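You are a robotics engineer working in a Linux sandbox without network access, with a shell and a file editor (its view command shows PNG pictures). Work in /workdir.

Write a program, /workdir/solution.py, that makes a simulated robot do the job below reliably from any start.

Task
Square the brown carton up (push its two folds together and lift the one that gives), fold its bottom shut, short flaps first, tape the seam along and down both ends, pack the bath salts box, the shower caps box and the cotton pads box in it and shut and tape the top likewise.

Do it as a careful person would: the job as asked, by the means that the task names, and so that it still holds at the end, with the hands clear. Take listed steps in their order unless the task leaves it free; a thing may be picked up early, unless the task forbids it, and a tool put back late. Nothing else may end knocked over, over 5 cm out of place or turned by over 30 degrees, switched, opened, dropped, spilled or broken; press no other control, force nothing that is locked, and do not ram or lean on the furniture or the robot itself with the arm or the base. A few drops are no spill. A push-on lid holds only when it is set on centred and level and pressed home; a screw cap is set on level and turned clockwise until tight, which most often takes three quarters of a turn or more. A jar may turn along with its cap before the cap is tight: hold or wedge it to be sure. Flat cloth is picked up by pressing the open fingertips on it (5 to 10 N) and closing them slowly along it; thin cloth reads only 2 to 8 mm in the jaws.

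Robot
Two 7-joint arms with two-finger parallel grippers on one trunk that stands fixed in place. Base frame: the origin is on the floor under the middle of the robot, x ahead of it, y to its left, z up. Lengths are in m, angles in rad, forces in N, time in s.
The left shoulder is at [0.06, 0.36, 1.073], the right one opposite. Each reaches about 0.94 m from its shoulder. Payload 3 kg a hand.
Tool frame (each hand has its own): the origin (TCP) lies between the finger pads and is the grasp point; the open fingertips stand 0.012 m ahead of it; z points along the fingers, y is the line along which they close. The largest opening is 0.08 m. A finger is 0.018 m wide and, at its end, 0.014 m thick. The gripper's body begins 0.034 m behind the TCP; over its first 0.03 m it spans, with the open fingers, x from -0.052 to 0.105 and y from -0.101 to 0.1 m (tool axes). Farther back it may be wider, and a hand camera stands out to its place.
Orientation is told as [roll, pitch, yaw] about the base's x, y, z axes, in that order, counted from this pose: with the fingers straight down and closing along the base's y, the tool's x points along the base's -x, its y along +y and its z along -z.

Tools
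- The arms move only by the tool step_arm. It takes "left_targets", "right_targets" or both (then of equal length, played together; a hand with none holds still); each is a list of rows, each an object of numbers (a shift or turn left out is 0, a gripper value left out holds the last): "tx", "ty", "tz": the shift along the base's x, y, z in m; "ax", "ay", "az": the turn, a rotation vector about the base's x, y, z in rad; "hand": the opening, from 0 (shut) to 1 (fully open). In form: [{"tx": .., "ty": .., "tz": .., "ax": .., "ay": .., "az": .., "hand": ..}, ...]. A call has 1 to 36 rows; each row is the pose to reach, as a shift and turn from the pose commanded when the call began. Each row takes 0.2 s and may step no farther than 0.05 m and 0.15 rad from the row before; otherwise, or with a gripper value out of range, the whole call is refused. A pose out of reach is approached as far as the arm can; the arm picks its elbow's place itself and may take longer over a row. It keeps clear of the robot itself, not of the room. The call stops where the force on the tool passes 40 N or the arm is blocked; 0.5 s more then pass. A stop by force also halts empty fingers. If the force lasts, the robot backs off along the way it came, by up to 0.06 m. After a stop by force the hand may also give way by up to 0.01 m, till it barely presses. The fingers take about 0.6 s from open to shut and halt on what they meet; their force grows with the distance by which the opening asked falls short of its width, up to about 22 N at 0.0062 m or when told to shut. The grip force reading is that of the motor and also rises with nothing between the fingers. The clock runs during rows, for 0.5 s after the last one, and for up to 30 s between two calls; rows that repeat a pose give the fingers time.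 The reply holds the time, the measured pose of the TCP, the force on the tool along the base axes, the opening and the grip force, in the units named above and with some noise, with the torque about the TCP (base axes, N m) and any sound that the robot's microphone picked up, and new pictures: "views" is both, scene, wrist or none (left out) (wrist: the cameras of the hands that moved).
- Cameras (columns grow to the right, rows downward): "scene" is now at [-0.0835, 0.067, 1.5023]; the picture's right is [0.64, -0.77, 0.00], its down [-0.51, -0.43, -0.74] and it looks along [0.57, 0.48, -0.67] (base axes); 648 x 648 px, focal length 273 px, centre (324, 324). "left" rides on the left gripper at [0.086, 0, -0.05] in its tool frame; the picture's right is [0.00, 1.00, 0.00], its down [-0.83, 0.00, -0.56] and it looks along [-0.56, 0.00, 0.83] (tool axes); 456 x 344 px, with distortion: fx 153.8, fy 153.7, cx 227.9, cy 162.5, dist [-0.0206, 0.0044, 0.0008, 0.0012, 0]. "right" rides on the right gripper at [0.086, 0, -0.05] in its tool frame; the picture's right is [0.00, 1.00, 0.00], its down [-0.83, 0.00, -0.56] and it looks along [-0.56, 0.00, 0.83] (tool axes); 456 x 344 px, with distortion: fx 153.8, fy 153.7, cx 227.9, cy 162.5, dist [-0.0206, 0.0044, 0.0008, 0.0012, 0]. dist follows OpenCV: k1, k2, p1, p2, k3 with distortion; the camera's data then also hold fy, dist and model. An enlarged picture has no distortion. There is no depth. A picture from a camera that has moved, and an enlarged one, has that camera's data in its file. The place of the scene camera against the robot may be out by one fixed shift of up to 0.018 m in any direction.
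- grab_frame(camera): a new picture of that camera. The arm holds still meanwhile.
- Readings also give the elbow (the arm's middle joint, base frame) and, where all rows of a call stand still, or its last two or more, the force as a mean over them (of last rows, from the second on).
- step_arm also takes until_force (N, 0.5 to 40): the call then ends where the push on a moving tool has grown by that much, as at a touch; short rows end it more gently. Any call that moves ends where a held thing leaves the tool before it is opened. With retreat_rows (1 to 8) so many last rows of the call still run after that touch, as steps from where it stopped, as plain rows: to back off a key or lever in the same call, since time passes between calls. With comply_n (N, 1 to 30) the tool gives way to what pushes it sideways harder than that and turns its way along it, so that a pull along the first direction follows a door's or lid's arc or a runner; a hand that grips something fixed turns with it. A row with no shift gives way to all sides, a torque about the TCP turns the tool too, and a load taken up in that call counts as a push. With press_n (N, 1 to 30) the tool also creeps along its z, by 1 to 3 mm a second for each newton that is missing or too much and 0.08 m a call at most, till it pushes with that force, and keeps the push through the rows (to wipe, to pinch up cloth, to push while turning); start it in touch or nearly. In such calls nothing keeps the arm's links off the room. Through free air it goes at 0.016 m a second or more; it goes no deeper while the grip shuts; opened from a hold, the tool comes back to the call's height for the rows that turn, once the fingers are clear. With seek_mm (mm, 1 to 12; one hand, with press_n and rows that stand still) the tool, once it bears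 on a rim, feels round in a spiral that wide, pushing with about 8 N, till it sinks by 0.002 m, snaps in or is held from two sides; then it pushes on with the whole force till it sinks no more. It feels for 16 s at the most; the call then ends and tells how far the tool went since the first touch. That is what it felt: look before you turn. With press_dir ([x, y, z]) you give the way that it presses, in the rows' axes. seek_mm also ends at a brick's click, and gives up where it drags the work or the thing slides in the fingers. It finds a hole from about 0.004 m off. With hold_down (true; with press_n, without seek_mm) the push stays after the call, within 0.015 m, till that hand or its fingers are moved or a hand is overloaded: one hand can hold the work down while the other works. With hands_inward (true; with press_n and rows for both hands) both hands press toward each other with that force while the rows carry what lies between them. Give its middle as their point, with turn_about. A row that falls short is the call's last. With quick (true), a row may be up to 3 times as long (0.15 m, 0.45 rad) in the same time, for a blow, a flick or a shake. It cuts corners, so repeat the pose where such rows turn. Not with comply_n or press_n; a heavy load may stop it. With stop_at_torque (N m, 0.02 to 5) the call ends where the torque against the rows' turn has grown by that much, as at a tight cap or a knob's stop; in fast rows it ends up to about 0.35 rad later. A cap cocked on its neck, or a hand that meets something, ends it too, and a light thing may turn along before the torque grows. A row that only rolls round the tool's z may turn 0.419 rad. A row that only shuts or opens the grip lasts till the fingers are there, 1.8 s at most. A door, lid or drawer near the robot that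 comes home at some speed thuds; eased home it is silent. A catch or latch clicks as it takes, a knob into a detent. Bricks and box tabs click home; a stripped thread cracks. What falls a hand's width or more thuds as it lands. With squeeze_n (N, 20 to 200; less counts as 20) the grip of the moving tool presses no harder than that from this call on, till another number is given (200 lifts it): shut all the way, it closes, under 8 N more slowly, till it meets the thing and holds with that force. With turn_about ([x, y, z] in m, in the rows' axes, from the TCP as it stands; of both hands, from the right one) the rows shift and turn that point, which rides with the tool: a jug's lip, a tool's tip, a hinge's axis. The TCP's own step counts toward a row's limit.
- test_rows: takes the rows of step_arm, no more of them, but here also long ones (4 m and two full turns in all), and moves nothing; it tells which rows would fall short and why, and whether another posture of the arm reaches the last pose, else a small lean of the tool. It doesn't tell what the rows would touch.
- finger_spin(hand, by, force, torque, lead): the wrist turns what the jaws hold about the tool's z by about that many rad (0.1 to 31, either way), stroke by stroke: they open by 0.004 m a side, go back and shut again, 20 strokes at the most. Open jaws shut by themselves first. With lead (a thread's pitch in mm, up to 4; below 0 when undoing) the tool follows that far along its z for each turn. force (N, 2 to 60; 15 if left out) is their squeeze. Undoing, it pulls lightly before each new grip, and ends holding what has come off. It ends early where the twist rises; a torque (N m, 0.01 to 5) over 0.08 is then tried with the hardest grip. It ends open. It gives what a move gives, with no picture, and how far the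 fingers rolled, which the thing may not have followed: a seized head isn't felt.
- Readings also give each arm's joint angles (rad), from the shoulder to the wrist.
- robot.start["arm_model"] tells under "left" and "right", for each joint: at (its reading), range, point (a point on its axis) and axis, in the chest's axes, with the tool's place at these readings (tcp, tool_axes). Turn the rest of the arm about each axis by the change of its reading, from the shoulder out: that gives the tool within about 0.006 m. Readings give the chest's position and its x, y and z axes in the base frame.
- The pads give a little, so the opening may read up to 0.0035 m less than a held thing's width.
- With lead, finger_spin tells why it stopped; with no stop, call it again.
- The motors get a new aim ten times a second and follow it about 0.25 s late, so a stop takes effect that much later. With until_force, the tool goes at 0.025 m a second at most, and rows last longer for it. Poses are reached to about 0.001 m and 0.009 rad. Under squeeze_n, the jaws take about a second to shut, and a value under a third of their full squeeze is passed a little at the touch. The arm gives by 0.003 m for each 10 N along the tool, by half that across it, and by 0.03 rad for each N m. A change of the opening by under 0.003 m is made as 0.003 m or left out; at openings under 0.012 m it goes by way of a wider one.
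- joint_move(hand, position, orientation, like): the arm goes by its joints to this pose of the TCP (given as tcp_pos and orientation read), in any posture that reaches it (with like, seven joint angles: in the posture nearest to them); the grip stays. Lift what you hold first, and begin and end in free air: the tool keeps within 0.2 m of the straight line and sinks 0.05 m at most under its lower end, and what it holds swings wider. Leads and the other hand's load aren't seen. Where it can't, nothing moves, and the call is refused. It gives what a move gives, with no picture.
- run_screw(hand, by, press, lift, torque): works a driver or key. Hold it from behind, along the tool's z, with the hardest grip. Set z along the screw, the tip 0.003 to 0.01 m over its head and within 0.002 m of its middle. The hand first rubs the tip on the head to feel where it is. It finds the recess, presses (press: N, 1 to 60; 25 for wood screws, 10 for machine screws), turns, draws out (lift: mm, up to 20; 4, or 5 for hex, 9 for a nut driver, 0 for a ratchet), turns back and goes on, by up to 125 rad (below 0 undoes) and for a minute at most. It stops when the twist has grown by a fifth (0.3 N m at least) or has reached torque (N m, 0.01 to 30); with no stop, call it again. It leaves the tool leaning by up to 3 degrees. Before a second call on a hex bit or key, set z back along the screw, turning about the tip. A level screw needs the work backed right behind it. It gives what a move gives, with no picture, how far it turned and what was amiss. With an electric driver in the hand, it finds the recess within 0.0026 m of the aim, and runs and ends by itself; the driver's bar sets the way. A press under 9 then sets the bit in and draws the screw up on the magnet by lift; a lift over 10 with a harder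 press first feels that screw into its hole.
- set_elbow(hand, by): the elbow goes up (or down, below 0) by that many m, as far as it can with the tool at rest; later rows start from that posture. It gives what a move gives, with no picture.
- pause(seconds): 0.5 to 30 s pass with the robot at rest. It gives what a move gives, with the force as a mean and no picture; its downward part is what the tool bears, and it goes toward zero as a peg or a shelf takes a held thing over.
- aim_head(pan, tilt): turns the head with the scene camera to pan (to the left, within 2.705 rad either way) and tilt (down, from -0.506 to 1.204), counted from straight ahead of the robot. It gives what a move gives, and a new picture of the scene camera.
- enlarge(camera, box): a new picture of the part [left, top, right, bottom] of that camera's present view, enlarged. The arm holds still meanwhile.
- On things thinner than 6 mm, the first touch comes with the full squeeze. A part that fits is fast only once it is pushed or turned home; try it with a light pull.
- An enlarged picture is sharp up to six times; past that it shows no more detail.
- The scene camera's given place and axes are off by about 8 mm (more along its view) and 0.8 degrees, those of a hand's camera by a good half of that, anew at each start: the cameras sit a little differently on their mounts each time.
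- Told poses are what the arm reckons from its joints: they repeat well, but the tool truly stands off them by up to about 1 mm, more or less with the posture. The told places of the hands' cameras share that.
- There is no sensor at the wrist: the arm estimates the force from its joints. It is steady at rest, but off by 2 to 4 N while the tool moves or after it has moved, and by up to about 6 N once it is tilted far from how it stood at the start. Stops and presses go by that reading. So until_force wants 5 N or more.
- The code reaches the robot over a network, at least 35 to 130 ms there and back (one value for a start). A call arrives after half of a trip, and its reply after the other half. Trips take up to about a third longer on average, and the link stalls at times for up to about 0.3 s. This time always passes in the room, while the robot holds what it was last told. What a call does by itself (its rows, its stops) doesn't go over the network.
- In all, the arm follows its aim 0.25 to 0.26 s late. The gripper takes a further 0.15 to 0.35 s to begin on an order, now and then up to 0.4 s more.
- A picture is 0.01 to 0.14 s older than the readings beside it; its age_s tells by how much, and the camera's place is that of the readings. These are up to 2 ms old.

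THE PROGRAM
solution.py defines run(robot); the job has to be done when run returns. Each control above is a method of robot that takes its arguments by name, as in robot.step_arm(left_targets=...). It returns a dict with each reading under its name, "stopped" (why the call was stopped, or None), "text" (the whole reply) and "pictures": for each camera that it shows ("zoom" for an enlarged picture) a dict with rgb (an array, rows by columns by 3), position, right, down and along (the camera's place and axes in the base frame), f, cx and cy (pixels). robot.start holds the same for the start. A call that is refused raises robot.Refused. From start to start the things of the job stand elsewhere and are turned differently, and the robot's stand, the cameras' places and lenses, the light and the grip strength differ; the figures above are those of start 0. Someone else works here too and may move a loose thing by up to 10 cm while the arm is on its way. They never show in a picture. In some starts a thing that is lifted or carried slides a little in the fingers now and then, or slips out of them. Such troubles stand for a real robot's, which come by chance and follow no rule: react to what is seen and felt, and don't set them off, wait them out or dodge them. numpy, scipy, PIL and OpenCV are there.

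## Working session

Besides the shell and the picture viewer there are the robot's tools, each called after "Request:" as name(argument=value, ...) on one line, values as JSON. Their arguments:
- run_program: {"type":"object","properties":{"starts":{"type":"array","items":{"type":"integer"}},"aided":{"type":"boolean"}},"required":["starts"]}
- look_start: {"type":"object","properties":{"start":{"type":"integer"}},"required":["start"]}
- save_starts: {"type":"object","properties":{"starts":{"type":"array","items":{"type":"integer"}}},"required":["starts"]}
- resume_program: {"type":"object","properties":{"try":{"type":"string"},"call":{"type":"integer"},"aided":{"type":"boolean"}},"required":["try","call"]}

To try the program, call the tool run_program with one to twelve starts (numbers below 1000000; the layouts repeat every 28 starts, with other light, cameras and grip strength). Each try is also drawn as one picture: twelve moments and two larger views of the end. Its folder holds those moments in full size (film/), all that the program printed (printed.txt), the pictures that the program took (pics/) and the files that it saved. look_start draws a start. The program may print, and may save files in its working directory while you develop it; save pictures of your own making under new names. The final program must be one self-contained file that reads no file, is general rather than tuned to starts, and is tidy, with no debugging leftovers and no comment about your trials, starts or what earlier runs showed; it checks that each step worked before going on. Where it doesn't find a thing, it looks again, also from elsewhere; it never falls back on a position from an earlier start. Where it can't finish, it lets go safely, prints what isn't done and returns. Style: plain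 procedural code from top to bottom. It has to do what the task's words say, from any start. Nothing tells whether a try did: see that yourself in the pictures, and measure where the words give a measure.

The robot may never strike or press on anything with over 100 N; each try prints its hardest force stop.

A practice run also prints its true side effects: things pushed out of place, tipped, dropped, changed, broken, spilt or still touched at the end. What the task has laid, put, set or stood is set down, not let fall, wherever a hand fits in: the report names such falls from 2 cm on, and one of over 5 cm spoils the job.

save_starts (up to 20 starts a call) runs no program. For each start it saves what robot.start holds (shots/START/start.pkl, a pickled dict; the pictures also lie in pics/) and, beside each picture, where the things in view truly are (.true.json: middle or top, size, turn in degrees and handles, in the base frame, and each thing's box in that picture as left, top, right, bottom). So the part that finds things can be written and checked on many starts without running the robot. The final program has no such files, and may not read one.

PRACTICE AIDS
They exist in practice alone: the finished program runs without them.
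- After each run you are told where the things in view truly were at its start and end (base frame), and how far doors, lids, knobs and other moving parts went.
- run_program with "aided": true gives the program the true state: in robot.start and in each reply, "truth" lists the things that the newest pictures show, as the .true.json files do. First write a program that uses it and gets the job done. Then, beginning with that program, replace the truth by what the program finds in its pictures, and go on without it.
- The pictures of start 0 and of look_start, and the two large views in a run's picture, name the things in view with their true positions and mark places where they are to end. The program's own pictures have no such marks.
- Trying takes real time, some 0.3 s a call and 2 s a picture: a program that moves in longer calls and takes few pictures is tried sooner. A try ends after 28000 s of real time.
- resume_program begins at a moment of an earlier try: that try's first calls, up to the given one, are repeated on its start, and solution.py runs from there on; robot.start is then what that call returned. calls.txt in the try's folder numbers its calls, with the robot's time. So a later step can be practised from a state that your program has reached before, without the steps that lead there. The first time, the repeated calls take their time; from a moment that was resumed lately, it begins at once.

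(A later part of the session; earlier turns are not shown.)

View /workdir/pics/all.png

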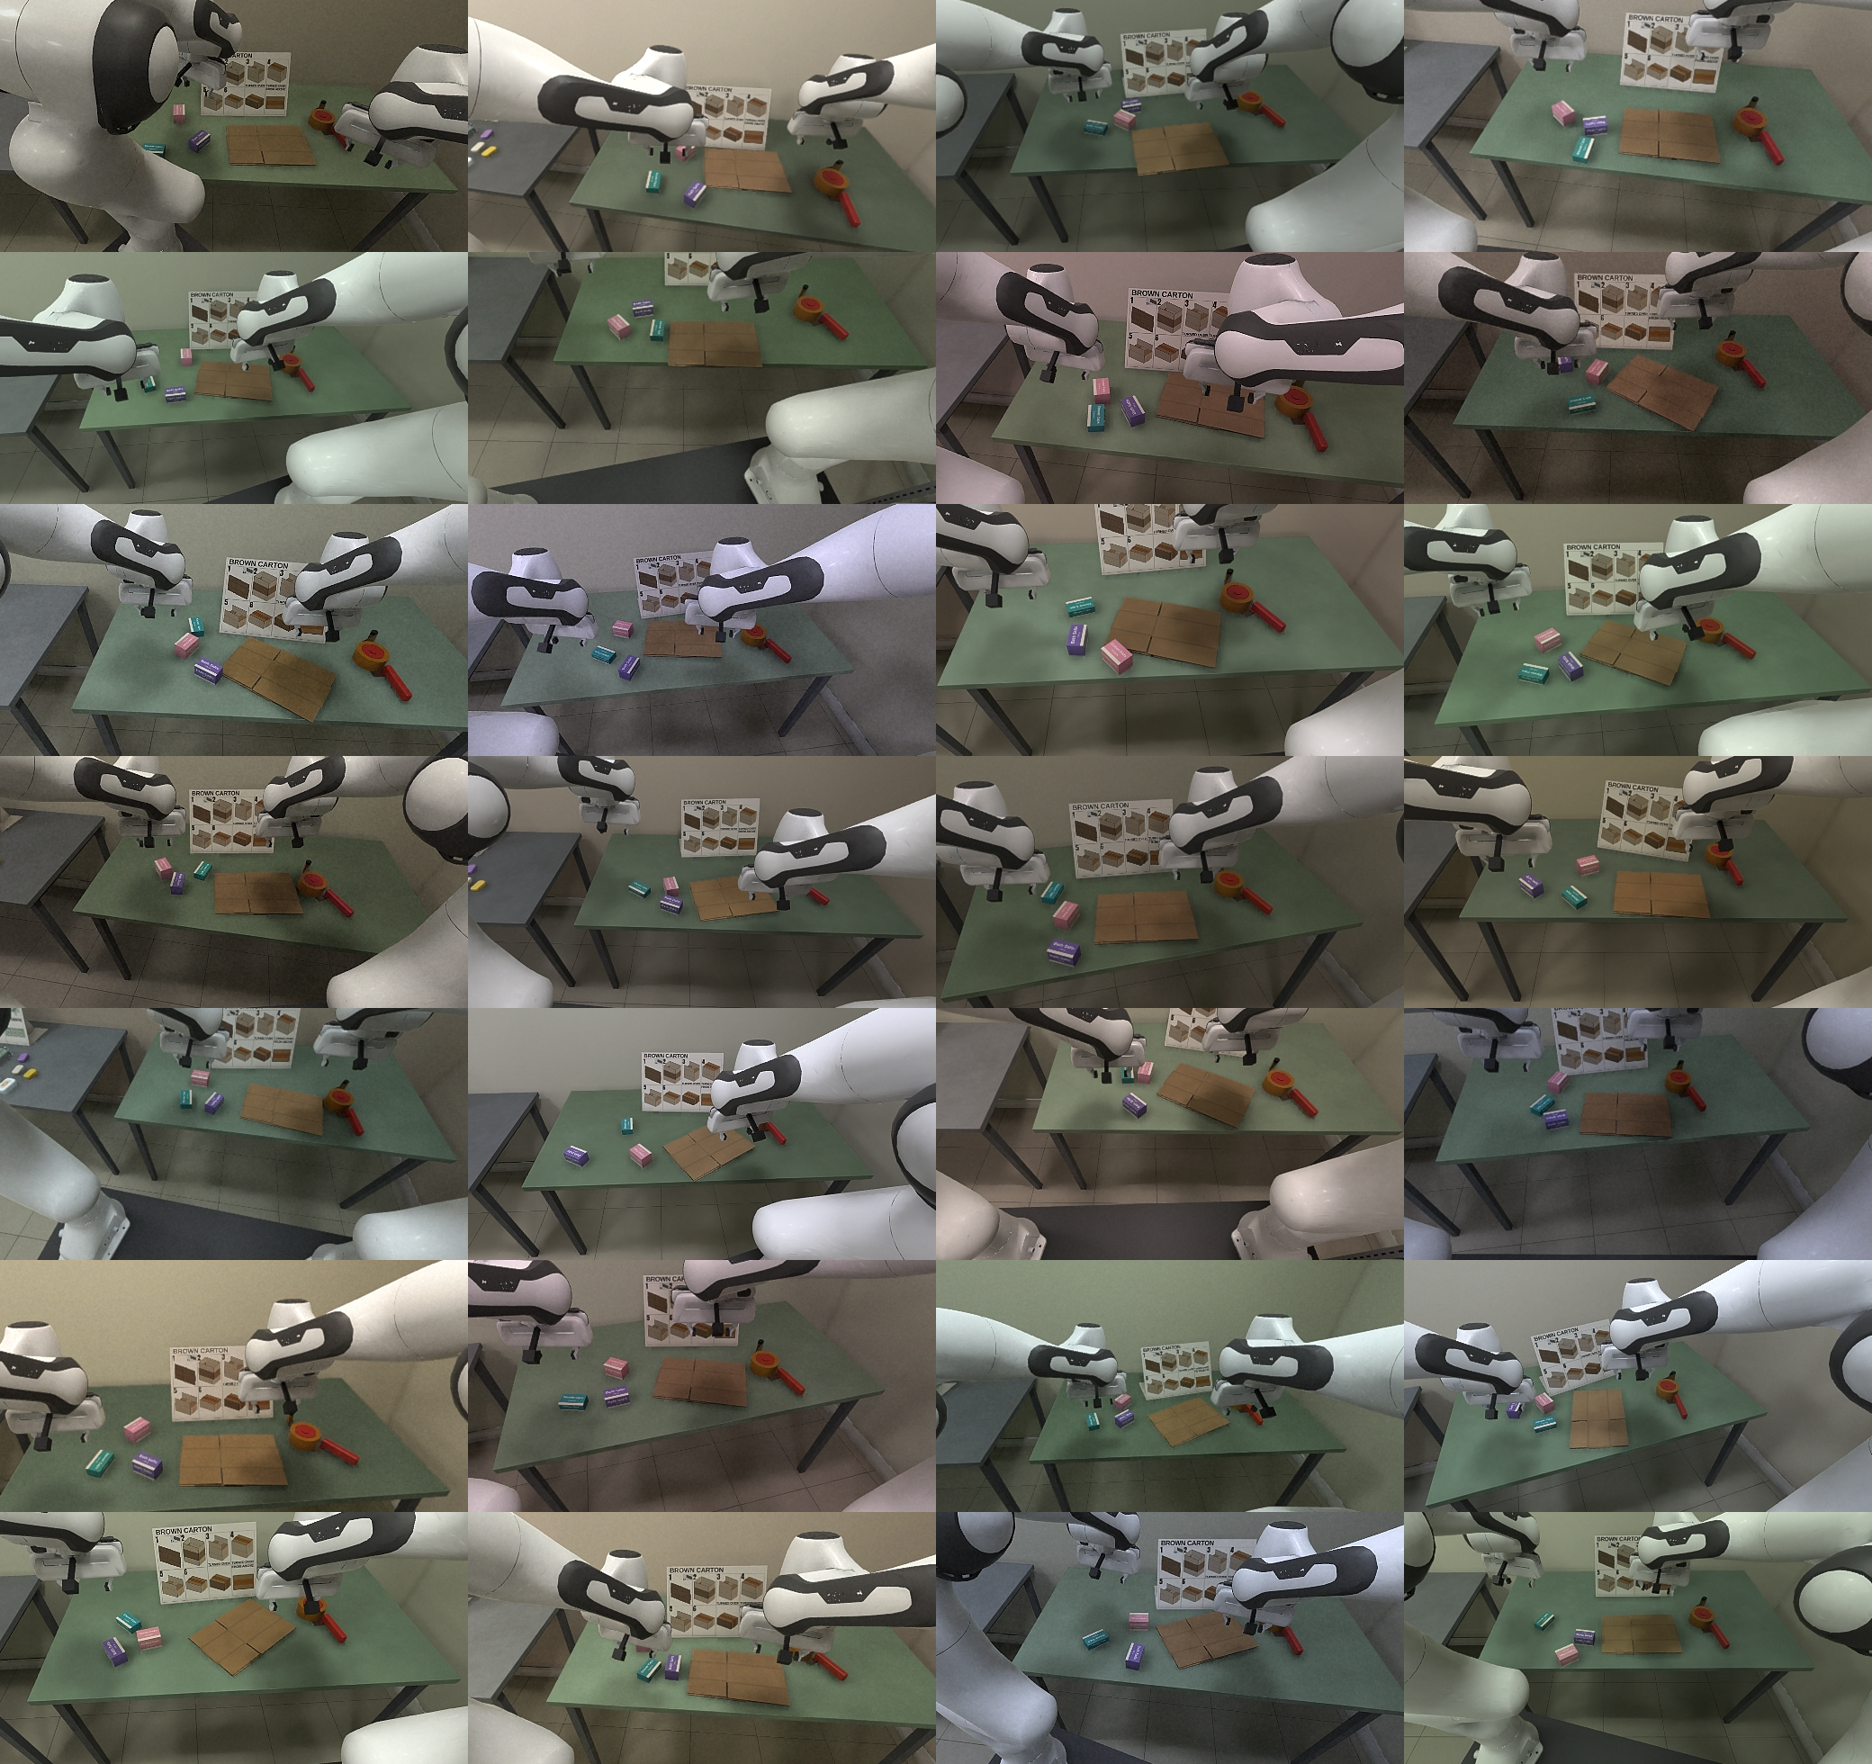

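```bash
cd /workdir; cat > lib0.py <<'E'
import numpy as np, json
from scipy.spatial.transform import Rotation as Rot
from PIL import Image
R0=np.diag([-1.,1.,-1.])
S={}
def rpy2R(o): return Rot.from_euler('xyz',o).as_matrix()@R0
def R2rpy(R): return Rot.from_matrix(R@R0).as_euler('xyz')
def rv(v): return Rot.from_rotvec(v).as_matrix()
def note(r):
    S['r']=r
    return r
def pose(h):
    r=S['r']; return np.array(r[h+'_tcp_pos']), rpy2R(r[h+'_orientation'])
def move(robot,h,p,R=None,hand=None,step=0.045,astep=0.14,**kw):
    p=np.array(p,float)
    for it in range(4):
        p0,Ra=pose(h)
        if R is None: R=Ra
        w=Rot.from_matrix(R@Ra.T).as_rotvec(); d=p-p0
        n=max(1,int(np.ceil(max(np.linalg.norm(d)/step,np.linalg.norm(w)/astep))))
        rows=[]
        for i in range(1,min(n,36)+1):
            t=i/n; row=dict(zip(['tx','ty','tz','ax','ay','az'],map(float,np.r_[d*t,w*t])))
            if hand is not None: row['hand']=hand
            rows.append(row)
        r=note(robot.step_arm(**{h+'_targets':rows},**kw))
        if r['stopped']: print('STOP',r['stopped']); break
        if n<=36: break
    return r
def lookpose(cam,target,up):
    a=np.array(target,float)-cam; a/=np.linalg.norm(a)
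    right=np.cross(a,up); right/=np.linalg.norm(right); down=np.cross(a,right)
    C=np.c_[right,down,a]
    Ct=np.array([[0,1,0],[-0.8272,0,-0.5618],[-0.5618,0,0.8272]]).T
    R=Rot.from_matrix(C@Ct.T).as_matrix()
    return np.array(cam)-R@np.array([0.086,0,-0.05]),R
E
cat lib0.py > solution.py; cat >> solution.py <<'E'
def run(robot):
    note(robot.start)
    print([m for m in dir(robot) if not m.startswith('_')])
    for t in robot.start['truth']: print(t)
    r=move(robot,'left',[0.45,0.5,1.1],R0)
    print(r['text']); print(r.keys())
    move(robot,'right',[0.4,-0.6,1.1],R0)
    r=robot.aim_head(pan=-0.15,tilt=0.65)
    P=r['pictures']['scene']
    def proj(P,x):
        d=np.array(x)-P['position']; return P['cx']+P['f']*d@P['right']/(d@P['along']),P['cy']+P['f']*d@P['down']/(d@P['along'])
    for x,s in (([.992,-.16,.88],55),([.656,-.463,.777],55),([.627,-.14,.75],62)):
        u,v=proj(P,x); r=robot.enlarge(camera='scene',box=[u-s,v-s,u+s,v+s]); print(r['text'],{k:(v if k!='rgb' else v.shape) for k,v in r['pictures']['zoom'].items()})
    for t in r['truth']: print(t)
    g=np.array([.70,-.463,.777])
    for c,up in (([.70,-.463,1.0],[-1,0,0]),([.68,-.30,.92],[0,0,-1]),([.68,-.63,.92],[0,0,-1]),([.48,-.47,.95],[0,0,-1])):
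        p,R=lookpose(np.array(c),g,up)
        move(robot,'right',p+[0,0,.1],R)
        r=move(robot,'right',p,R,views='wrist'); print(p,r['right_tcp_pos'])
        r=robot.enlarge(camera='right',box=[228-120,172-90,228+120,172+90])
        for t in r['truth']:
            if 'gun' in t['name'] or 'tape' in t['name']: print(t)
        move(robot,'right',p+[0,0,.1],R)
E
```

```text
(no output)
```

Request:
run_program(starts=[3], aided=true)

```text
start 3: the program ran to its end; ended at 32 s after 22 calls; force stops 0; side effects: none; picture: runs/003_start3/film.png
truly, at the start (base frame, m): brown carton middle [0.627, -0.075, 0.749], turned -92.0 degrees; bath salts box middle [0.613, 0.128, 0.773], turned 106.0 degrees; brown carton inside top [0.585, -0.074, 0.821], turned -92.0 degrees; shower caps box middle [0.505, 0.155, 0.764], turned -8.0 degrees; cotton pads box middle [0.668, 0.26, 0.775], turned 45.0 degrees; brown carton back wall middle [0.621, -0.215, 0.758], turned to 178.0 degrees (shut 90.0, open 0.0); brown carton back top flap middle [0.705, -0.218, 0.758], turned to 0.0 degrees (shut 90.0, open 0.0); brown carton back bottom flap middle [0.537, -0.212, 0.758], turned to 0.0 degrees (shut 90.0, open 0.0); brown carton front top flap middle [0.711, -0.078, 0.749], turned to 0.0 degrees (shut 90.0, open 0.0); brown carton front bottom flap middle [0.543, -0.072, 0.749], turned to 0.0 degrees (shut 90.0, open 0.0); brown carton left wall middle [0.628, -0.04, 0.756], turned to 2.0 degrees (shut 90.0, open 0.0); red tape gun middle [0.656, -0.463, 0.777], turned 8.0 degrees; brown carton left top flap middle [0.708, -0.043, 0.756], turned to 0.0 degrees (shut 90.0, open 0.0); brown carton left bottom flap middle [0.548, -0.037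, 0.756], turned to 0.0 degrees (shut 90.0, open 0.0); leaflet middle [0.992, -0.16, 0.88], turned -92.0 degrees
truly, at the end (base frame, m): brown carton middle [0.627, -0.075, 0.749], turned -92.0 degrees; bath salts box middle [0.613, 0.128, 0.773], turned 106.0 degrees; brown carton inside top [0.585, -0.074, 0.821], turned -92.0 degrees; shower caps box middle [0.505, 0.155, 0.764], turned -8.0 degrees; cotton pads box middle [0.668, 0.26, 0.775], turned 45.0 degrees; red tape gun middle [0.656, -0.463, 0.777], turned 8.0 degrees; brown carton right wall middle [0.62, -0.25, 0.752], turned to 2.0 degrees (shut 90.0, open 0.0); brown carton right bottom flap middle [0.54, -0.247, 0.752], turned to -0.0 degrees (shut 90.0, open 0.0); brown carton right top flap middle [0.7, -0.253, 0.752], turned to -0.0 degrees (shut 90.0, open 0.0); brown carton back wall middle [0.621, -0.215, 0.758], turned to 178.0 degrees (shut 90.0, open 0.0); brown carton back bottom flap middle [0.537, -0.212, 0.758], turned to 0.0 degrees (shut 90.0, open 0.0); brown carton back top flap middle [0.705, -0.218, 0.758], turned to 0.0 degrees (shut 90.0, open 0.0)
truly, parts that move: brown carton back wall turns from 90 (shut) to 0 (open) degrees: 178 at the start, 178 to 178 on the way, 178 at the end; brown carton back top flap turns from 90 (shut) to 0 (open) degrees: 0 at the start, 0 to 0 on the way, 0 at the end; brown carton back bottom flap turns from 90 (shut) to 0 (open) degrees: 0 at the start, 0 to 0 on the way, 0 at the end; brown carton front top flap turns from 90 (shut) to 0 (open) degrees: 0 at the start, 0 to 0 on the way, 0 at the end; brown carton front bottom flap turns from 90 (shut) to 0 (open) degrees: 0 at the start, 0 to 0 on the way, 0 at the end; brown carton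 left wall turns from 90 (shut) to 0 (open) degrees: 2 at the start, 2 to 2 on the way, 2 at the end; brown carton left top flap turns from 90 (shut) to 0 (open) degrees: 0 at the start, 0 to 0 on the way, 0 at the end; brown carton left bottom flap turns from 90 (shut) to 0 (open) degrees: 0 at the start, 0 to 0 on the way, 0 at the end
.0558, -0.0165,  1.5113]), 'right': array([-0.1508, -0.9886,  0.    ]), 'down': array([-0.5982,  0.0913, -0.7962]), 'along': array([ 0.7871, -0.1201, -0.6051]), 'f': 1711.2, 'cx': 346.4, 'cy': 516.0, 'age_s': 0.04, 'rgb': (648, 648, 3)}
5.89 times; it has an f, cx and cy of its own {'position': array([-0.0558, -0.0165,  1.5113]), 'right': array([-0.1508, -0.9886,  0.    ]), 'down': array([-0.5981,  0.0913, -0.7962]), 'along': array([ 0.7871, -0.1201, -0.6051]), 'f': 1711.2, 'cx': -216.2, 'cy': 133.1, 'age_s': 0.03, 'rgb': (648, 648, 3)}
5.23 times; it has an f, cx and cy of its own {'position': array([-0.0558, -0.0165,  1.5113]), 'right': array([-0.1509, -0.9886,  0.    ]), 'down': array([-0.5981,  0.0913, -0.7962]), 'along': array([ 0.7871, -0.1201, -0.6051]), 'f': 1518.0, 'cx': 295.3, 'cy': 44.4, 'age_s': 0.056, 'rgb': (648, 648, 3)}
{'name': 'brown carton', 'centre': [0.627, -0.075, 0.749], 'size': [0.21, 0.096, 0.004], 'yaw': -92.0, 'tilt': 0, 'foot_top_z': [0.748, 0.751]}
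{'name': 'bath salts box', 'centre': [0.613, 0.128, 0.773], 'size': [0.085, 0.05, 0.05], 'yaw': 106.0, 'tilt': 0, 'foot_top_z': [0.748, 0.798]}
{'name': 'brown carton inside', 'top': [0.585, -0.074, 0.821], 'size': [0.198, 0.128], 'yaw': -92.0}
{'name': 'shower caps box', 'centre': [0.505, 0.155, 0.764], 'size': [0.09, 0.052, 0.032], 'yaw': -8.0, 'tilt': 0, 'foot_top_z': [0.748, 0.78]}
{'name': 'cotton pads box', 'centre': [0.668, 0.26, 0.775], 'size': [0.08, 0.054, 0.054], 'yaw': 45.0, 'tilt': 0, 'foot_top_z': [0.748, 0.802]}
[ 0.7430518  -0.463       0.91031978] [0.7219, -0.4709, 0.993]
{'name': 'red tape gun', 'centre': [0.656, -0.463, 0.777], 'size': [0.307, 0.125, 0.058], 'yaw': 8.0, 'tilt': 0, 'foot_top_z': [0.748, 0.806], 'handles': [[0.565, -0.492, 0.777]]}
[ 0.69167986 -0.39519089  0.8935751 ] [0.6921, -0.3952, 0.8939]
{'name': 'red tape gun', 'centre': [0.656, -0.463, 0.777], 'size': [0.307, 0.125, 0.058], 'yaw': 8.0, 'tilt': 0, 'foot_top_z': [0.748, 0.806], 'handles': [[0.565, -0.492, 0.777]]}
[ 0.69144043 -0.53447241  0.89470977] [0.6917, -0.5347, 0.8945]
{'name': 'red tape gun', 'centre': [0.656, -0.463, 0.777], 'size': [0.307, 0.125, 0.058], 'yaw': 8.0, 'tilt': 0, 'foot_top_z': [0.748, 0.806], 'handles': [[0.565, -0.492, 0.777]]}
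[ 0.57706306 -0.46691163  0.92843094] [0.5776, -0.4666, 0.9284]
{'name': 'red tape gun', 'centre': [0.656, -0.463, 0.777], 'size': [0.307, 0.125, 0.058], 'yaw': 8.0, 'tilt': 0, 'foot_top_z': [0.748, 0.806], 'handles': [[0.565, -0.492, 0.777]]}
```

```bash
cd /workdir; ls runs/003_start3 runs/003_start3/pics runs/003_start3/film; grep -v "^{'name" runs/003_start3/printed.txt | cut -c1-900 | head -30; cat runs/003_start3/calls.txt | cut -c1-200| head -8
cat > mont.py <<'E'
import sys
from PIL import Image
out=sys.argv[1]; nc=int(sys.argv[2]); w=int(sys.argv[3]); fs=sys.argv[4:]
ims=[Image.open(f).convert('RGB') for f in fs]
ims=[i.resize((w,int(i.height*w/i.width)),Image.LANCZOS) for i in ims]
h=max(i.height for i in ims)
W=Image.new('RGB',(w*nc,h*((len(ims)+nc-1)//nc)))
for k,i in enumerate(ims): W.paste(i,(w*(k%nc),h*(k//nc)))
W.save(out)
E
```

```text
runs/003_start3:
calls.txt
film
film.png
pics
printed.txt
solution.py

runs/003_start3/film:
00_0s.png
01_5s.png
02_5s.png
03_7s.png
04_12s.png
05_12s.png
06_18s.png
07_18s.png
08_24s.png
09_29s.png
10_29s.png
11_32s.png

runs/003_start3/pics:
000_left.json
000_left.png
000_right.json
000_right.png
000_scene.json
000_scene.png
004_scene.json
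004_scene.png
005_zoom.json
005_zoom.png
006_zoom.json
006_zoom.png
007_zoom.json
007_zoom.png
009_right.json
009_right.png
010_zoom.json
010_zoom.png
014_right.json
014_right.png
016_zoom.json
016_zoom.png
020_right.json
020_right.png
021_zoom.json
021_zoom.png
025_right.json
025_right.png
026_zoom.json
026_zoom.png
['Refused', 'start']
time_s: 2.0
left_tcp_pos: [0.4493, 0.5, 1.1006]
left_orientation: [-0.002, -0.002, 0.0]
left_force: [-0.6, -0.6, -2.0]
left_wrist_torque: [0.09, 0.01, 0.12]
left_opening: 0.0799
left_finger_force: 0.1
left_joint angles: [-0.136, -0.44, -0.19, 2.436, -0.086, 1.138, -0.272]
left_elbow: [-0.0031, 0.3672, 1.393]
right_tcp_pos: [0.624, -0.2307, 1.0842]
right_orientation: [0.0, 0.0, 0.0]
right_force: [-0.5, 0.2, -1.0]
right_wrist_torque: [0.02, -0.04, -0.03]
right_opening: 0.0799
right_finger_force: 0.1
right_joint angles: [0.145, 0.082, 0.084, 1.932, -0.007, 1.127, 0.23]
right_elbow: [0.166, -0.3381, 1.3809]
left joints allow a turn about the tool's z of: [4.189, -3.316]
chest position: [0.0001, 0.0, 1.0731]
chest axes: [[1.0, 0.0001, -0.0001], [-0.0001, 1.0, 0.0001], [0.0001, -0.0001, 1.0]]
head pan, tilt: [0.096, 0.82]
dict_keys(['stopped', 'text', 'time_s', 'left_tcp_pos', 'left_orientation', 'left_force', 'left_wrist_torque', 'left_opening', 'left_finger_force', 'left_joint angles', 'left_elbow', 'right_tcp_pos', 'right_orientation', 'right_force', 'right_wrist_torque', 'right_opening', 'right_finger_force', 'right_joint angles', 'right_elbow', "left joints allow a turn about the tool's z of", 'chest position', 'chest axes', 'head pan, tilt', 'truth', 'pictures'])
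5.89 times; it has an f, cx and cy of its own {'position': array([-0.0558, -0.0165,  1.5113]), 'right': array([-0.1508, -0.9886,  0.    ]), 'down': array([-0.5982,  0.0913, -0.7962]), 'along': array([ 0.7871, -0.1201, -0.6051]), 'f': 1711.2, 'cx': 346.4, 'cy': 516.0, 'age_s': 0.04, 'rgb': (648, 648, 3)}
5.89 times; it has an f, cx and cy of its own {'position': array([-0.0558, -0.0165,  1.5113]), 'right': array([-0.1508, -0.9886,  0.    ]), 'down': array([-0.5981,  0.0913, -0.7962]), 'along': array([ 0.7871, -0.1201, -0.6051]), 'f': 1711.2, 'cx': -216.2, 'cy': 133.1, 'age_s': 0.03, 'rgb': (648, 648, 3)}
5.23 times; it has an f, cx and cy of its own {'position': array([-0.0558, -0.0165,  1.5113]), 'right': array([-0.1509, -0.9886,  0.    ]), 'down': array([-0.5981,  0.0913, -0.7962]), 'along': array([ 0.7871, -0.1201, -0.6051]), 'f': 1518.0, 'cx': 295.3, 'cy': 44.4, 'age_s': 0.056, 'rgb': (648, 648, 3)}
[ 0.7430518  -0.463       0.91031978] [0.7219, -0.4709, 0.993]
[ 0.69167986 -0.39519089  0.8935751 ] [0.6921, -0.3952, 0.8939]
[ 0.69144043 -0.53447241  0.89470977] [0.6917, -0.5347, 0.8945]
[ 0.57706306 -0.46691163  0.92843094] [0.5776, -0.4666, 0.9284]
1 2.0 s step_arm
2 5.3 s step_arm
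3 6.5 s aim_head
4 6.6 s enlarge
5 6.7 s enlarge
6 6.9 s enlarge
7 9.9 s step_arm
8 10.8 s step_arm
```

View /workdir/runs/003_start3/film.png

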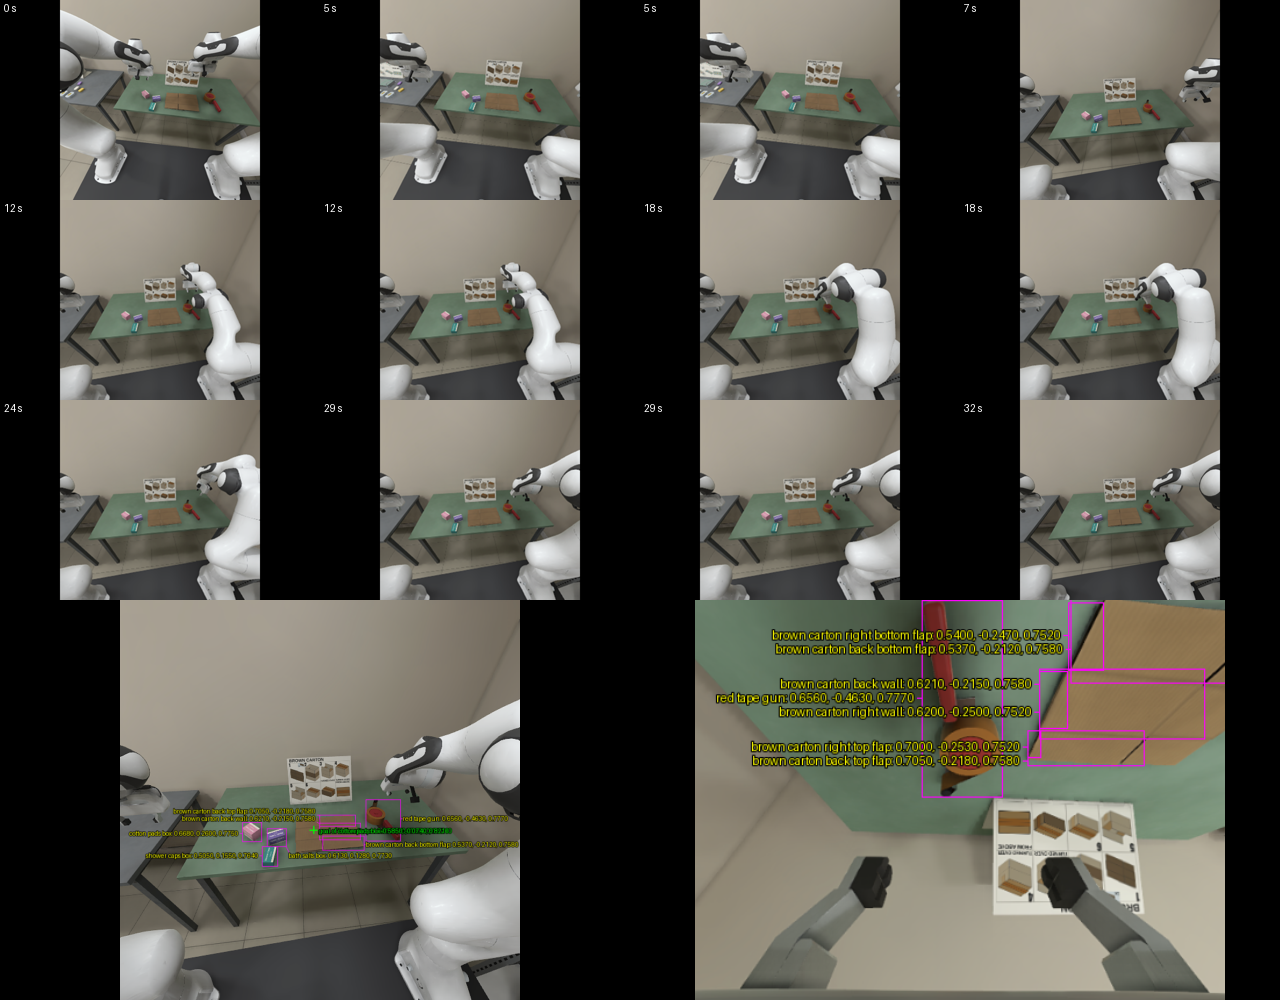

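```bash
cd /workdir; P=runs/003_start3/pics; python3 mont.py pics/m.png 3 648 $P/005_zoom.png $P/006_zoom.png $P/007_zoom.png; python3 mont.py pics/m2.png 2 800 $P/010_zoom.png $P/016_zoom.png $P/021_zoom.png $P/026_zoom.png
```

```text
(no output)
```

View /workdir/pics/m.png

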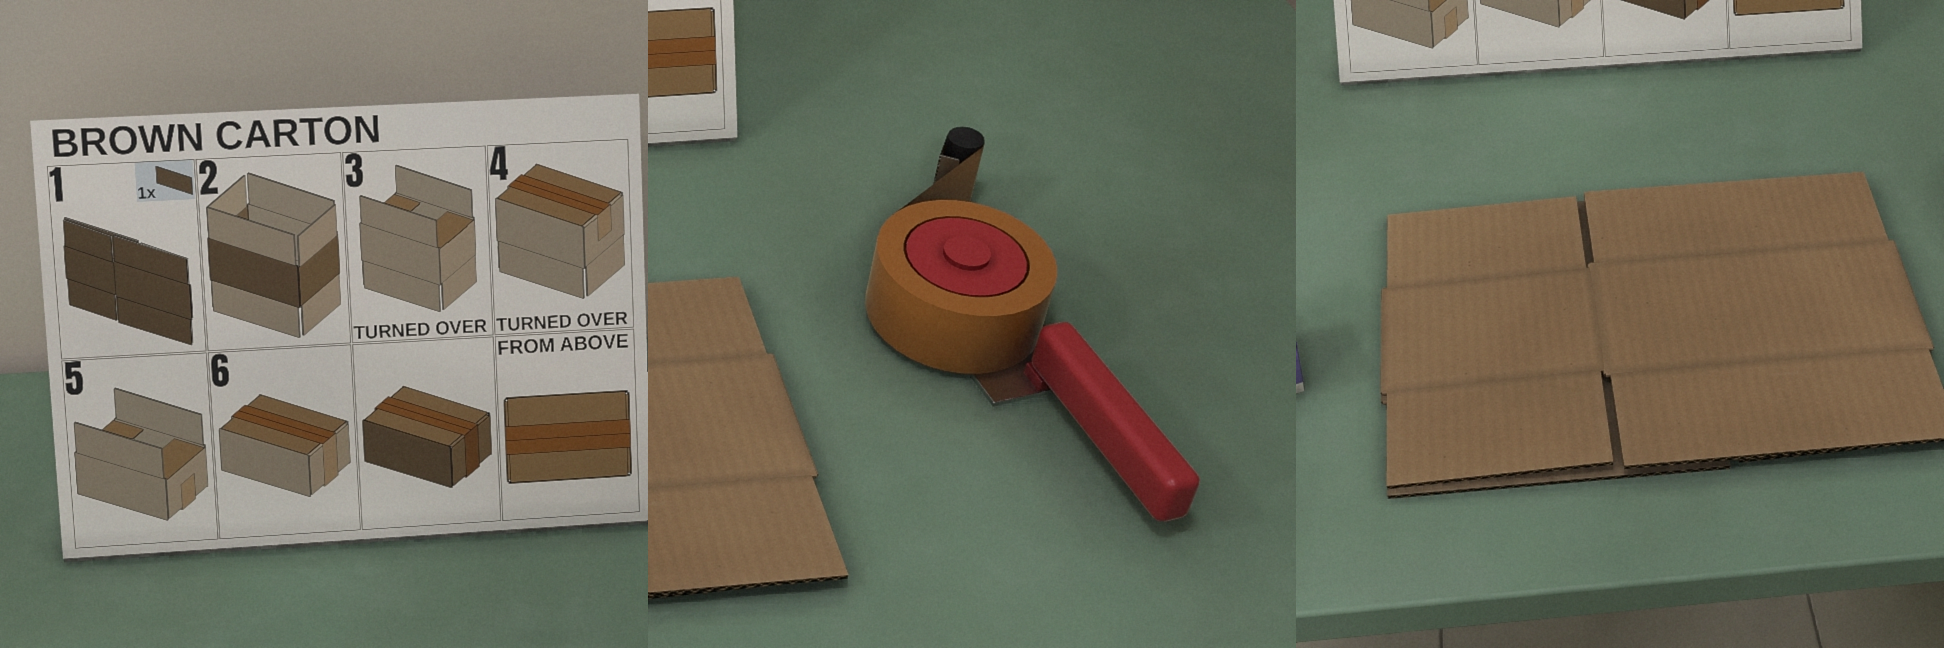

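View /workdir/pics/m2.png

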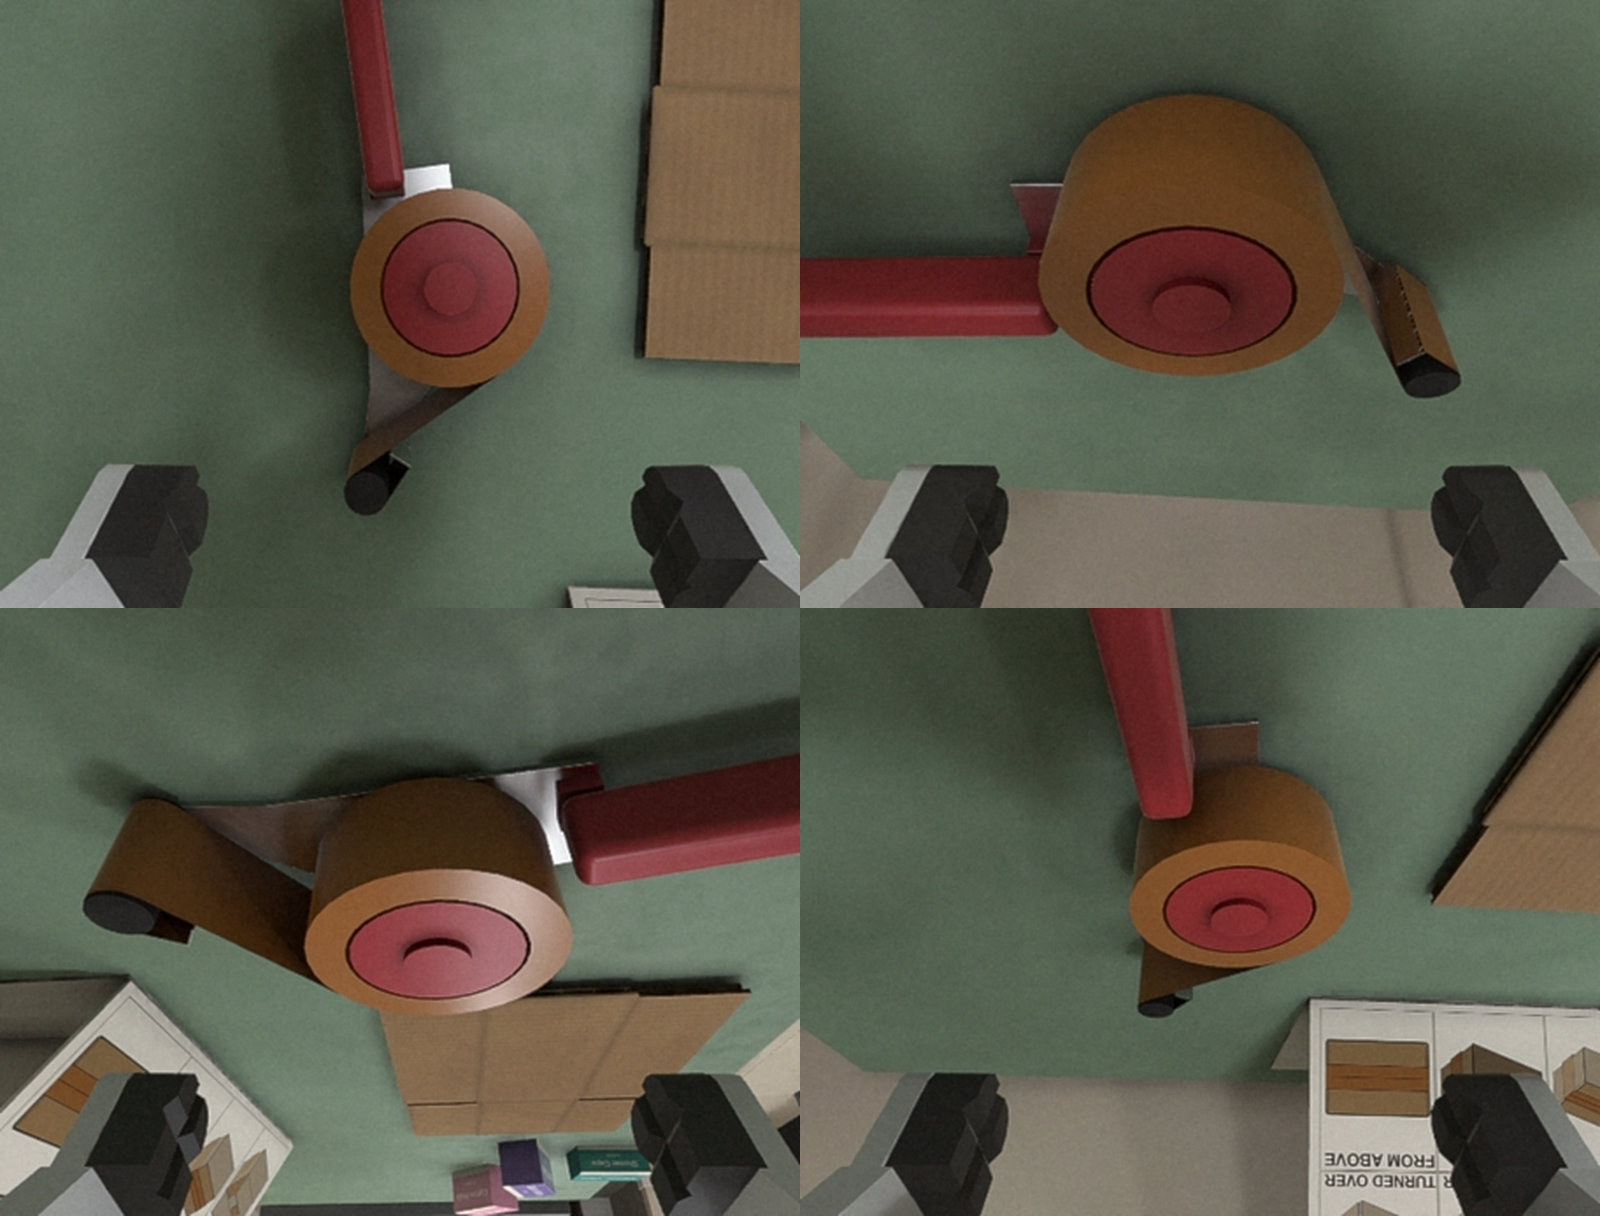

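```bash
cd /workdir; pip list 2>/dev/null | head -40; python3 - <<'E'
import json,numpy as np
for s in (14,3):
  T={}
  for c in ['scene','left','right']:
    for t in json.load(open(f'shots/{s}/pics/000_{c}.true.json'))['things']: T[t['name']]=t
  c=np.array(T['brown carton']['centre']); a=np.radians(T['brown carton']['yaw']); R=np.array([[np.cos(a),-np.sin(a),0],[np.sin(a),np.cos(a),0],[0,0,1]])
  for n,t in T.items():
    if 'pivot' in t: print(n,np.round((t['centre']-c)@R,3),np.round((t['pivot']-c)@R,3))
E
```

```text
brown carton back bottom flap [ 0.14  -0.083  0.009] [ 0.14  -0.048  0.009]
brown carton back wall [0.14  0.001 0.009] [0.245 0.002 0.007]
brown carton back top flap [0.14  0.084 0.009] [0.139 0.049 0.009]
brown carton front bottom flap [ 0.    -0.084  0.   ] [-0.    -0.048  0.   ]
brown carton left bottom flap [-0.035 -0.081  0.006] [-0.035 -0.045  0.006]
brown carton left wall [-0.035 -0.001  0.006] [0.035 0.001 0.007]
brown carton front top flap [-0.     0.084  0.   ] [-0.001  0.048  0.   ]
brown carton left top flap [-0.036  0.079  0.006] [-0.036  0.043  0.006]
brown carton back wall [ 0.14  -0.001  0.009] [ 0.245 -0.001  0.007]
brown carton back top flap [0.14  0.083 0.009] [0.14  0.047 0.009]
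brown carton back bottom flap [ 0.14  -0.085  0.009] [ 0.14  -0.049  0.009]
brown carton front top flap [0.    0.084 0.   ] [0.    0.048 0.   ]
brown carton front bottom flap [-0.    -0.084  0.   ] [-0.    -0.048  0.   ]
brown carton left wall [-0.035 -0.     0.007] [ 0.035 -0.001  0.007]
brown carton left top flap [-0.035  0.08   0.007] [-0.035  0.044  0.007]
brown carton left bottom flap [-0.035 -0.08   0.007] [-0.035 -0.044  0.007]
```

```bash
cd /workdir; python3 -c "
import importlib
for m in ['matplotlib','numba','sklearn','skimage']:
    try: importlib.import_module(m); print(m,'ok')
    except Exception as e: print(m,'no')
"; which gcc g++
cat > lib1.py <<'E'
import numpy as np, json
from scipy.spatial.transform import Rotation as Rot
from PIL import Image
np.set_printoptions(precision=3,suppress=True,linewidth=200)
R0=np.diag([-1.,1.,-1.])
S={'cmd':{},'n':0,'T':{}}
X,Y,Z=np.eye(3)
D=np.radians
def V(*a): return np.array(a,float)
def rpy2R(o): return Rot.from_euler('xyz',o).as_matrix()@R0
def R2rpy(R): return Rot.from_matrix(R@R0).as_euler('xyz')
def rv(v): return Rot.from_rotvec(v).as_matrix()
def lg(R): return Rot.from_matrix(R).as_rotvec()
def unit(v): v=np.array(v,float); return v/np.linalg.norm(v)
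def H(p=(0,0,0),R=np.eye(3)):
    T=np.eye(4); T[:3,:3]=R; T[:3,3]=p; return T
def inv(T): return H(-T[:3,:3].T@T[:3,3],T[:3,:3].T)
def ap(T,p): return np.asarray(p,float)@T[:3,:3].T+T[:3,3]
def tool(p,z,x):
    z=unit(z); y=unit(np.cross(z,x)); return H(p,np.c_[np.cross(y,z),y,z])
def about(p,w): R=rv(w); return H(np.array(p)-R@p,R)
def pose(h):
    r=S['r']; return H(r[h+'_tcp_pos'], rpy2R(r[h+'_orientation']))
def force(h): return np.array(S['r'][h+'_force'])
def begin(robot):
    S['robot']=robot; S['r']=robot.start
    if 'left_tcp_pos' not in robot.start: call('pause',seconds=0.5)
    for h in ('left','right'): S['cmd'][h]=pose(h)
    for t in robot.start.get('truth',[]): S['T'][t['name'].replace('brown carton ','')]=t
def call(name,**kw):
    r=getattr(S['robot'],name)(**kw); S['n']+=1
    if 'left_tcp_pos' in r: S['r']=r
    for t in r.get('truth',[]): S['T'][t['name'].replace('brown carton ','')]=dict(t,n=S['n'])
    known=('time_s','left_','right_','chest','head pan','left joints allow','right joints allow')
    extra=[l for l in r['text'].split('\n') if l and not l.startswith(known) and 'it has an f' not in l]
    if extra: print('   [%d %s]'%(S['n'],name),' / '.join(extra)[:400])
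    return r
def lerp(A,B,t): return H(A[:3,3]+(B[:3,3]-A[:3,3])*t, rv(lg(B[:3,:3]@A[:3,:3].T)*t)@A[:3,:3])
def gap(A,B): return np.linalg.norm(A[:3,3]-B[:3,3]), np.linalg.norm(lg(B[:3,:3]@A[:3,:3].T))
def go(left=None,right=None,lh=None,rh=None,step=0.04,astep=0.13,hold=0,**kw):
    P={h:([p] if isinstance(p,np.ndarray) else list(p)) for h,p in (('left',left),('right',right)) if p is not None}
    G={'left':lh,'right':rh}
    m=max([len(p) for p in P.values()]+[1])
    for h in G:
        if G[h] is not None and h not in P: P[h]=[S['cmd'][h]]
    for h in P: P[h]=[S['cmd'][h]]+P[h]+[P[h][-1]]*(m-len(P[h])+hold)
    W={h:[] for h in P}
    for i in range(m+hold):
        g=np.array([gap(P[h][i],P[h][i+1]) for h in P]).max(0)
        n=max(1,int(np.ceil(max(g[0]/step,g[1]/astep)-1e-6)))
        for h in P: W[h]+=[lerp(P[h][i],P[h][i+1],(k+1)/n) for k in range(n)]
    N=len(next(iter(W.values())))
    for a in range(0,N,36):
        args={}
        for h in W:
            C=S['cmd'][h]; rows=[]
            for T in W[h][a:a+36]:
                row=dict(zip(['tx','ty','tz','ax','ay','az'],map(float,np.r_[T[:3,3]-C[:3,3],lg(T[:3,:3]@C[:3,:3].T)])))
                if G[h] is not None: row['hand']=float(G[h])
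                rows.append(row)
            args[h+'_targets']=rows
        r=call('step_arm',**args,**kw)
        for h in W:
            S['cmd'][h]=W[h][a:a+36][-1]; g=gap(S['cmd'][h],pose(h))
            if r['stopped'] or g[0]>0.012 or g[1]>0.08 or 'press_n' in kw or 'comply_n' in kw:
                if not r['stopped'] and 'press_n' not in kw: print('   OFF',h,np.array(g))
                S['cmd'][h]=pose(h)
        if r['stopped']: break
    return r
def jmove(h,T,like=None):
    kw={} if like is None else {'like':[float(x) for x in like]}
    r=call('joint_move',hand=h,position=[float(x) for x in T[:3,3]],orientation=[float(x) for x in R2rpy(T[:3,:3])],**kw)
    S['cmd'][h]=T if not r['stopped'] else pose(h)
    return r
def proj(P,x):
    d=np.array(x)-P['position']; return P['cx']+P['f']*d@P['right']/(d@P['along']),P['cy']+P['f']*d@P['down']/(d@P['along'])
def snap(x,s=60):
    if 'scene' not in S: S['scene']=call('grab_frame',camera='scene')['pictures']['scene']
    u,v=proj(S['scene'],x); u=np.clip(u,s,648-s); v=np.clip(v,s,648-s)
    return call('enlarge',camera='scene',box=[float(u-s),float(v-s),float(u+s),float(v+s)])['pictures']['zoom']
def lookpose(cam,target,up):
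    a=unit(np.array(target,float)-cam)
    right=unit(np.cross(a,up)); down=np.cross(a,right)
    Ct=np.array([[0,1,0],[-0.8272,0,-0.5618],[-0.5618,0,0.8272]]).T
    R=Rot.from_matrix(np.c_[right,down,a]@Ct.T).as_matrix()
    return H(np.array(cam)-R@np.array([0.086,0,-0.05]),R)
def st(tag='',F=np.eye(4)):
    T=S['T']; c=T.get('brown carton',{})
    ang=' '.join(''.join(w[0] for w in n.replace('back','k').split()[:2])+':%.0f'%t['now']+('' if t.get('n')==S['n'] else '?') for n,t in sorted(T.items(),key=lambda e:e[0].split()[1:]) if 'now' in t)
    print('%d %s C%s y%s t%s | %s | L%s f%s o%.3f R%s f%s o%.3f'%(S['n'],tag,ap(inv(F),c.get('centre',[0,0,0])),c.get('yaw'),c.get('tilt'),ang,ap(inv(F),pose('left')[:3,3]),np.round(force('left')@F[:3,:3],1),S['r']['left_opening'],ap(inv(F),pose('right')[:3,3]),np.round(force('right')@F[:3,:3],1),S['r']['right_opening']))
E
cat lib1.py > solution.py; cat >> solution.py <<'E'
def run(robot):
    begin(robot)
    c=S['T']['brown carton']; F=H([c['centre'][0],c['centre'][1],c['foot_top_z'][0]],rv(Z*D(c['yaw'])))
    mid=ap(F,[0.05,0,0.05])
    def tip(p,lean,x):
        z=V(np.sin(D(lean)),0,-np.cos(D(lean)))
        return F@tool(V(*p)-0.012*z,z,x)
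    go(tip([-0.125,0,0.2],35,-X),tip([0.265,0,0.2],-35,X),lh=0.4,rh=0.4); snap(mid); st('up',F)
    go(tip([-0.120,0,0.008],35,-X),tip([0.260,0,0.008],-35,X),step=0.02,views='wrist'); snap(mid); st('down',F)
    go(tip([-0.112,0,0.008],35,-X),tip([0.254,0,0.008],-35,X),step=0.003,hold=2); st('in',F)
    for a in (2,5,10,20,30,40,50,60,70,80,90,100,110,120):
        r=0.137
        go(None,tip([0.105+r*np.cos(D(a))+0.008,0,0.003+r*np.sin(D(a))],-35,X),step=0.006,hold=2); st('a%d'%a,F)
        if a in (20,60,90,120): snap(mid)
    go(None,tip([0.2,0,0.2],-35,X),step=0.01,hold=2); st('back',F); snap(mid)
    call('pause',seconds=10); st('wait',F)
E
```

```text
matplotlib no
numba no
sklearn no
skimage nowhich: no gcc in (/usr/local/sbin:/usr/local/bin:/usr/sbin:/usr/bin:/sbin:/bin)
which: no g++ in (/usr/local/sbin:/usr/local/bin:/usr/sbin:/usr/bin:/sbin:/bin)
```

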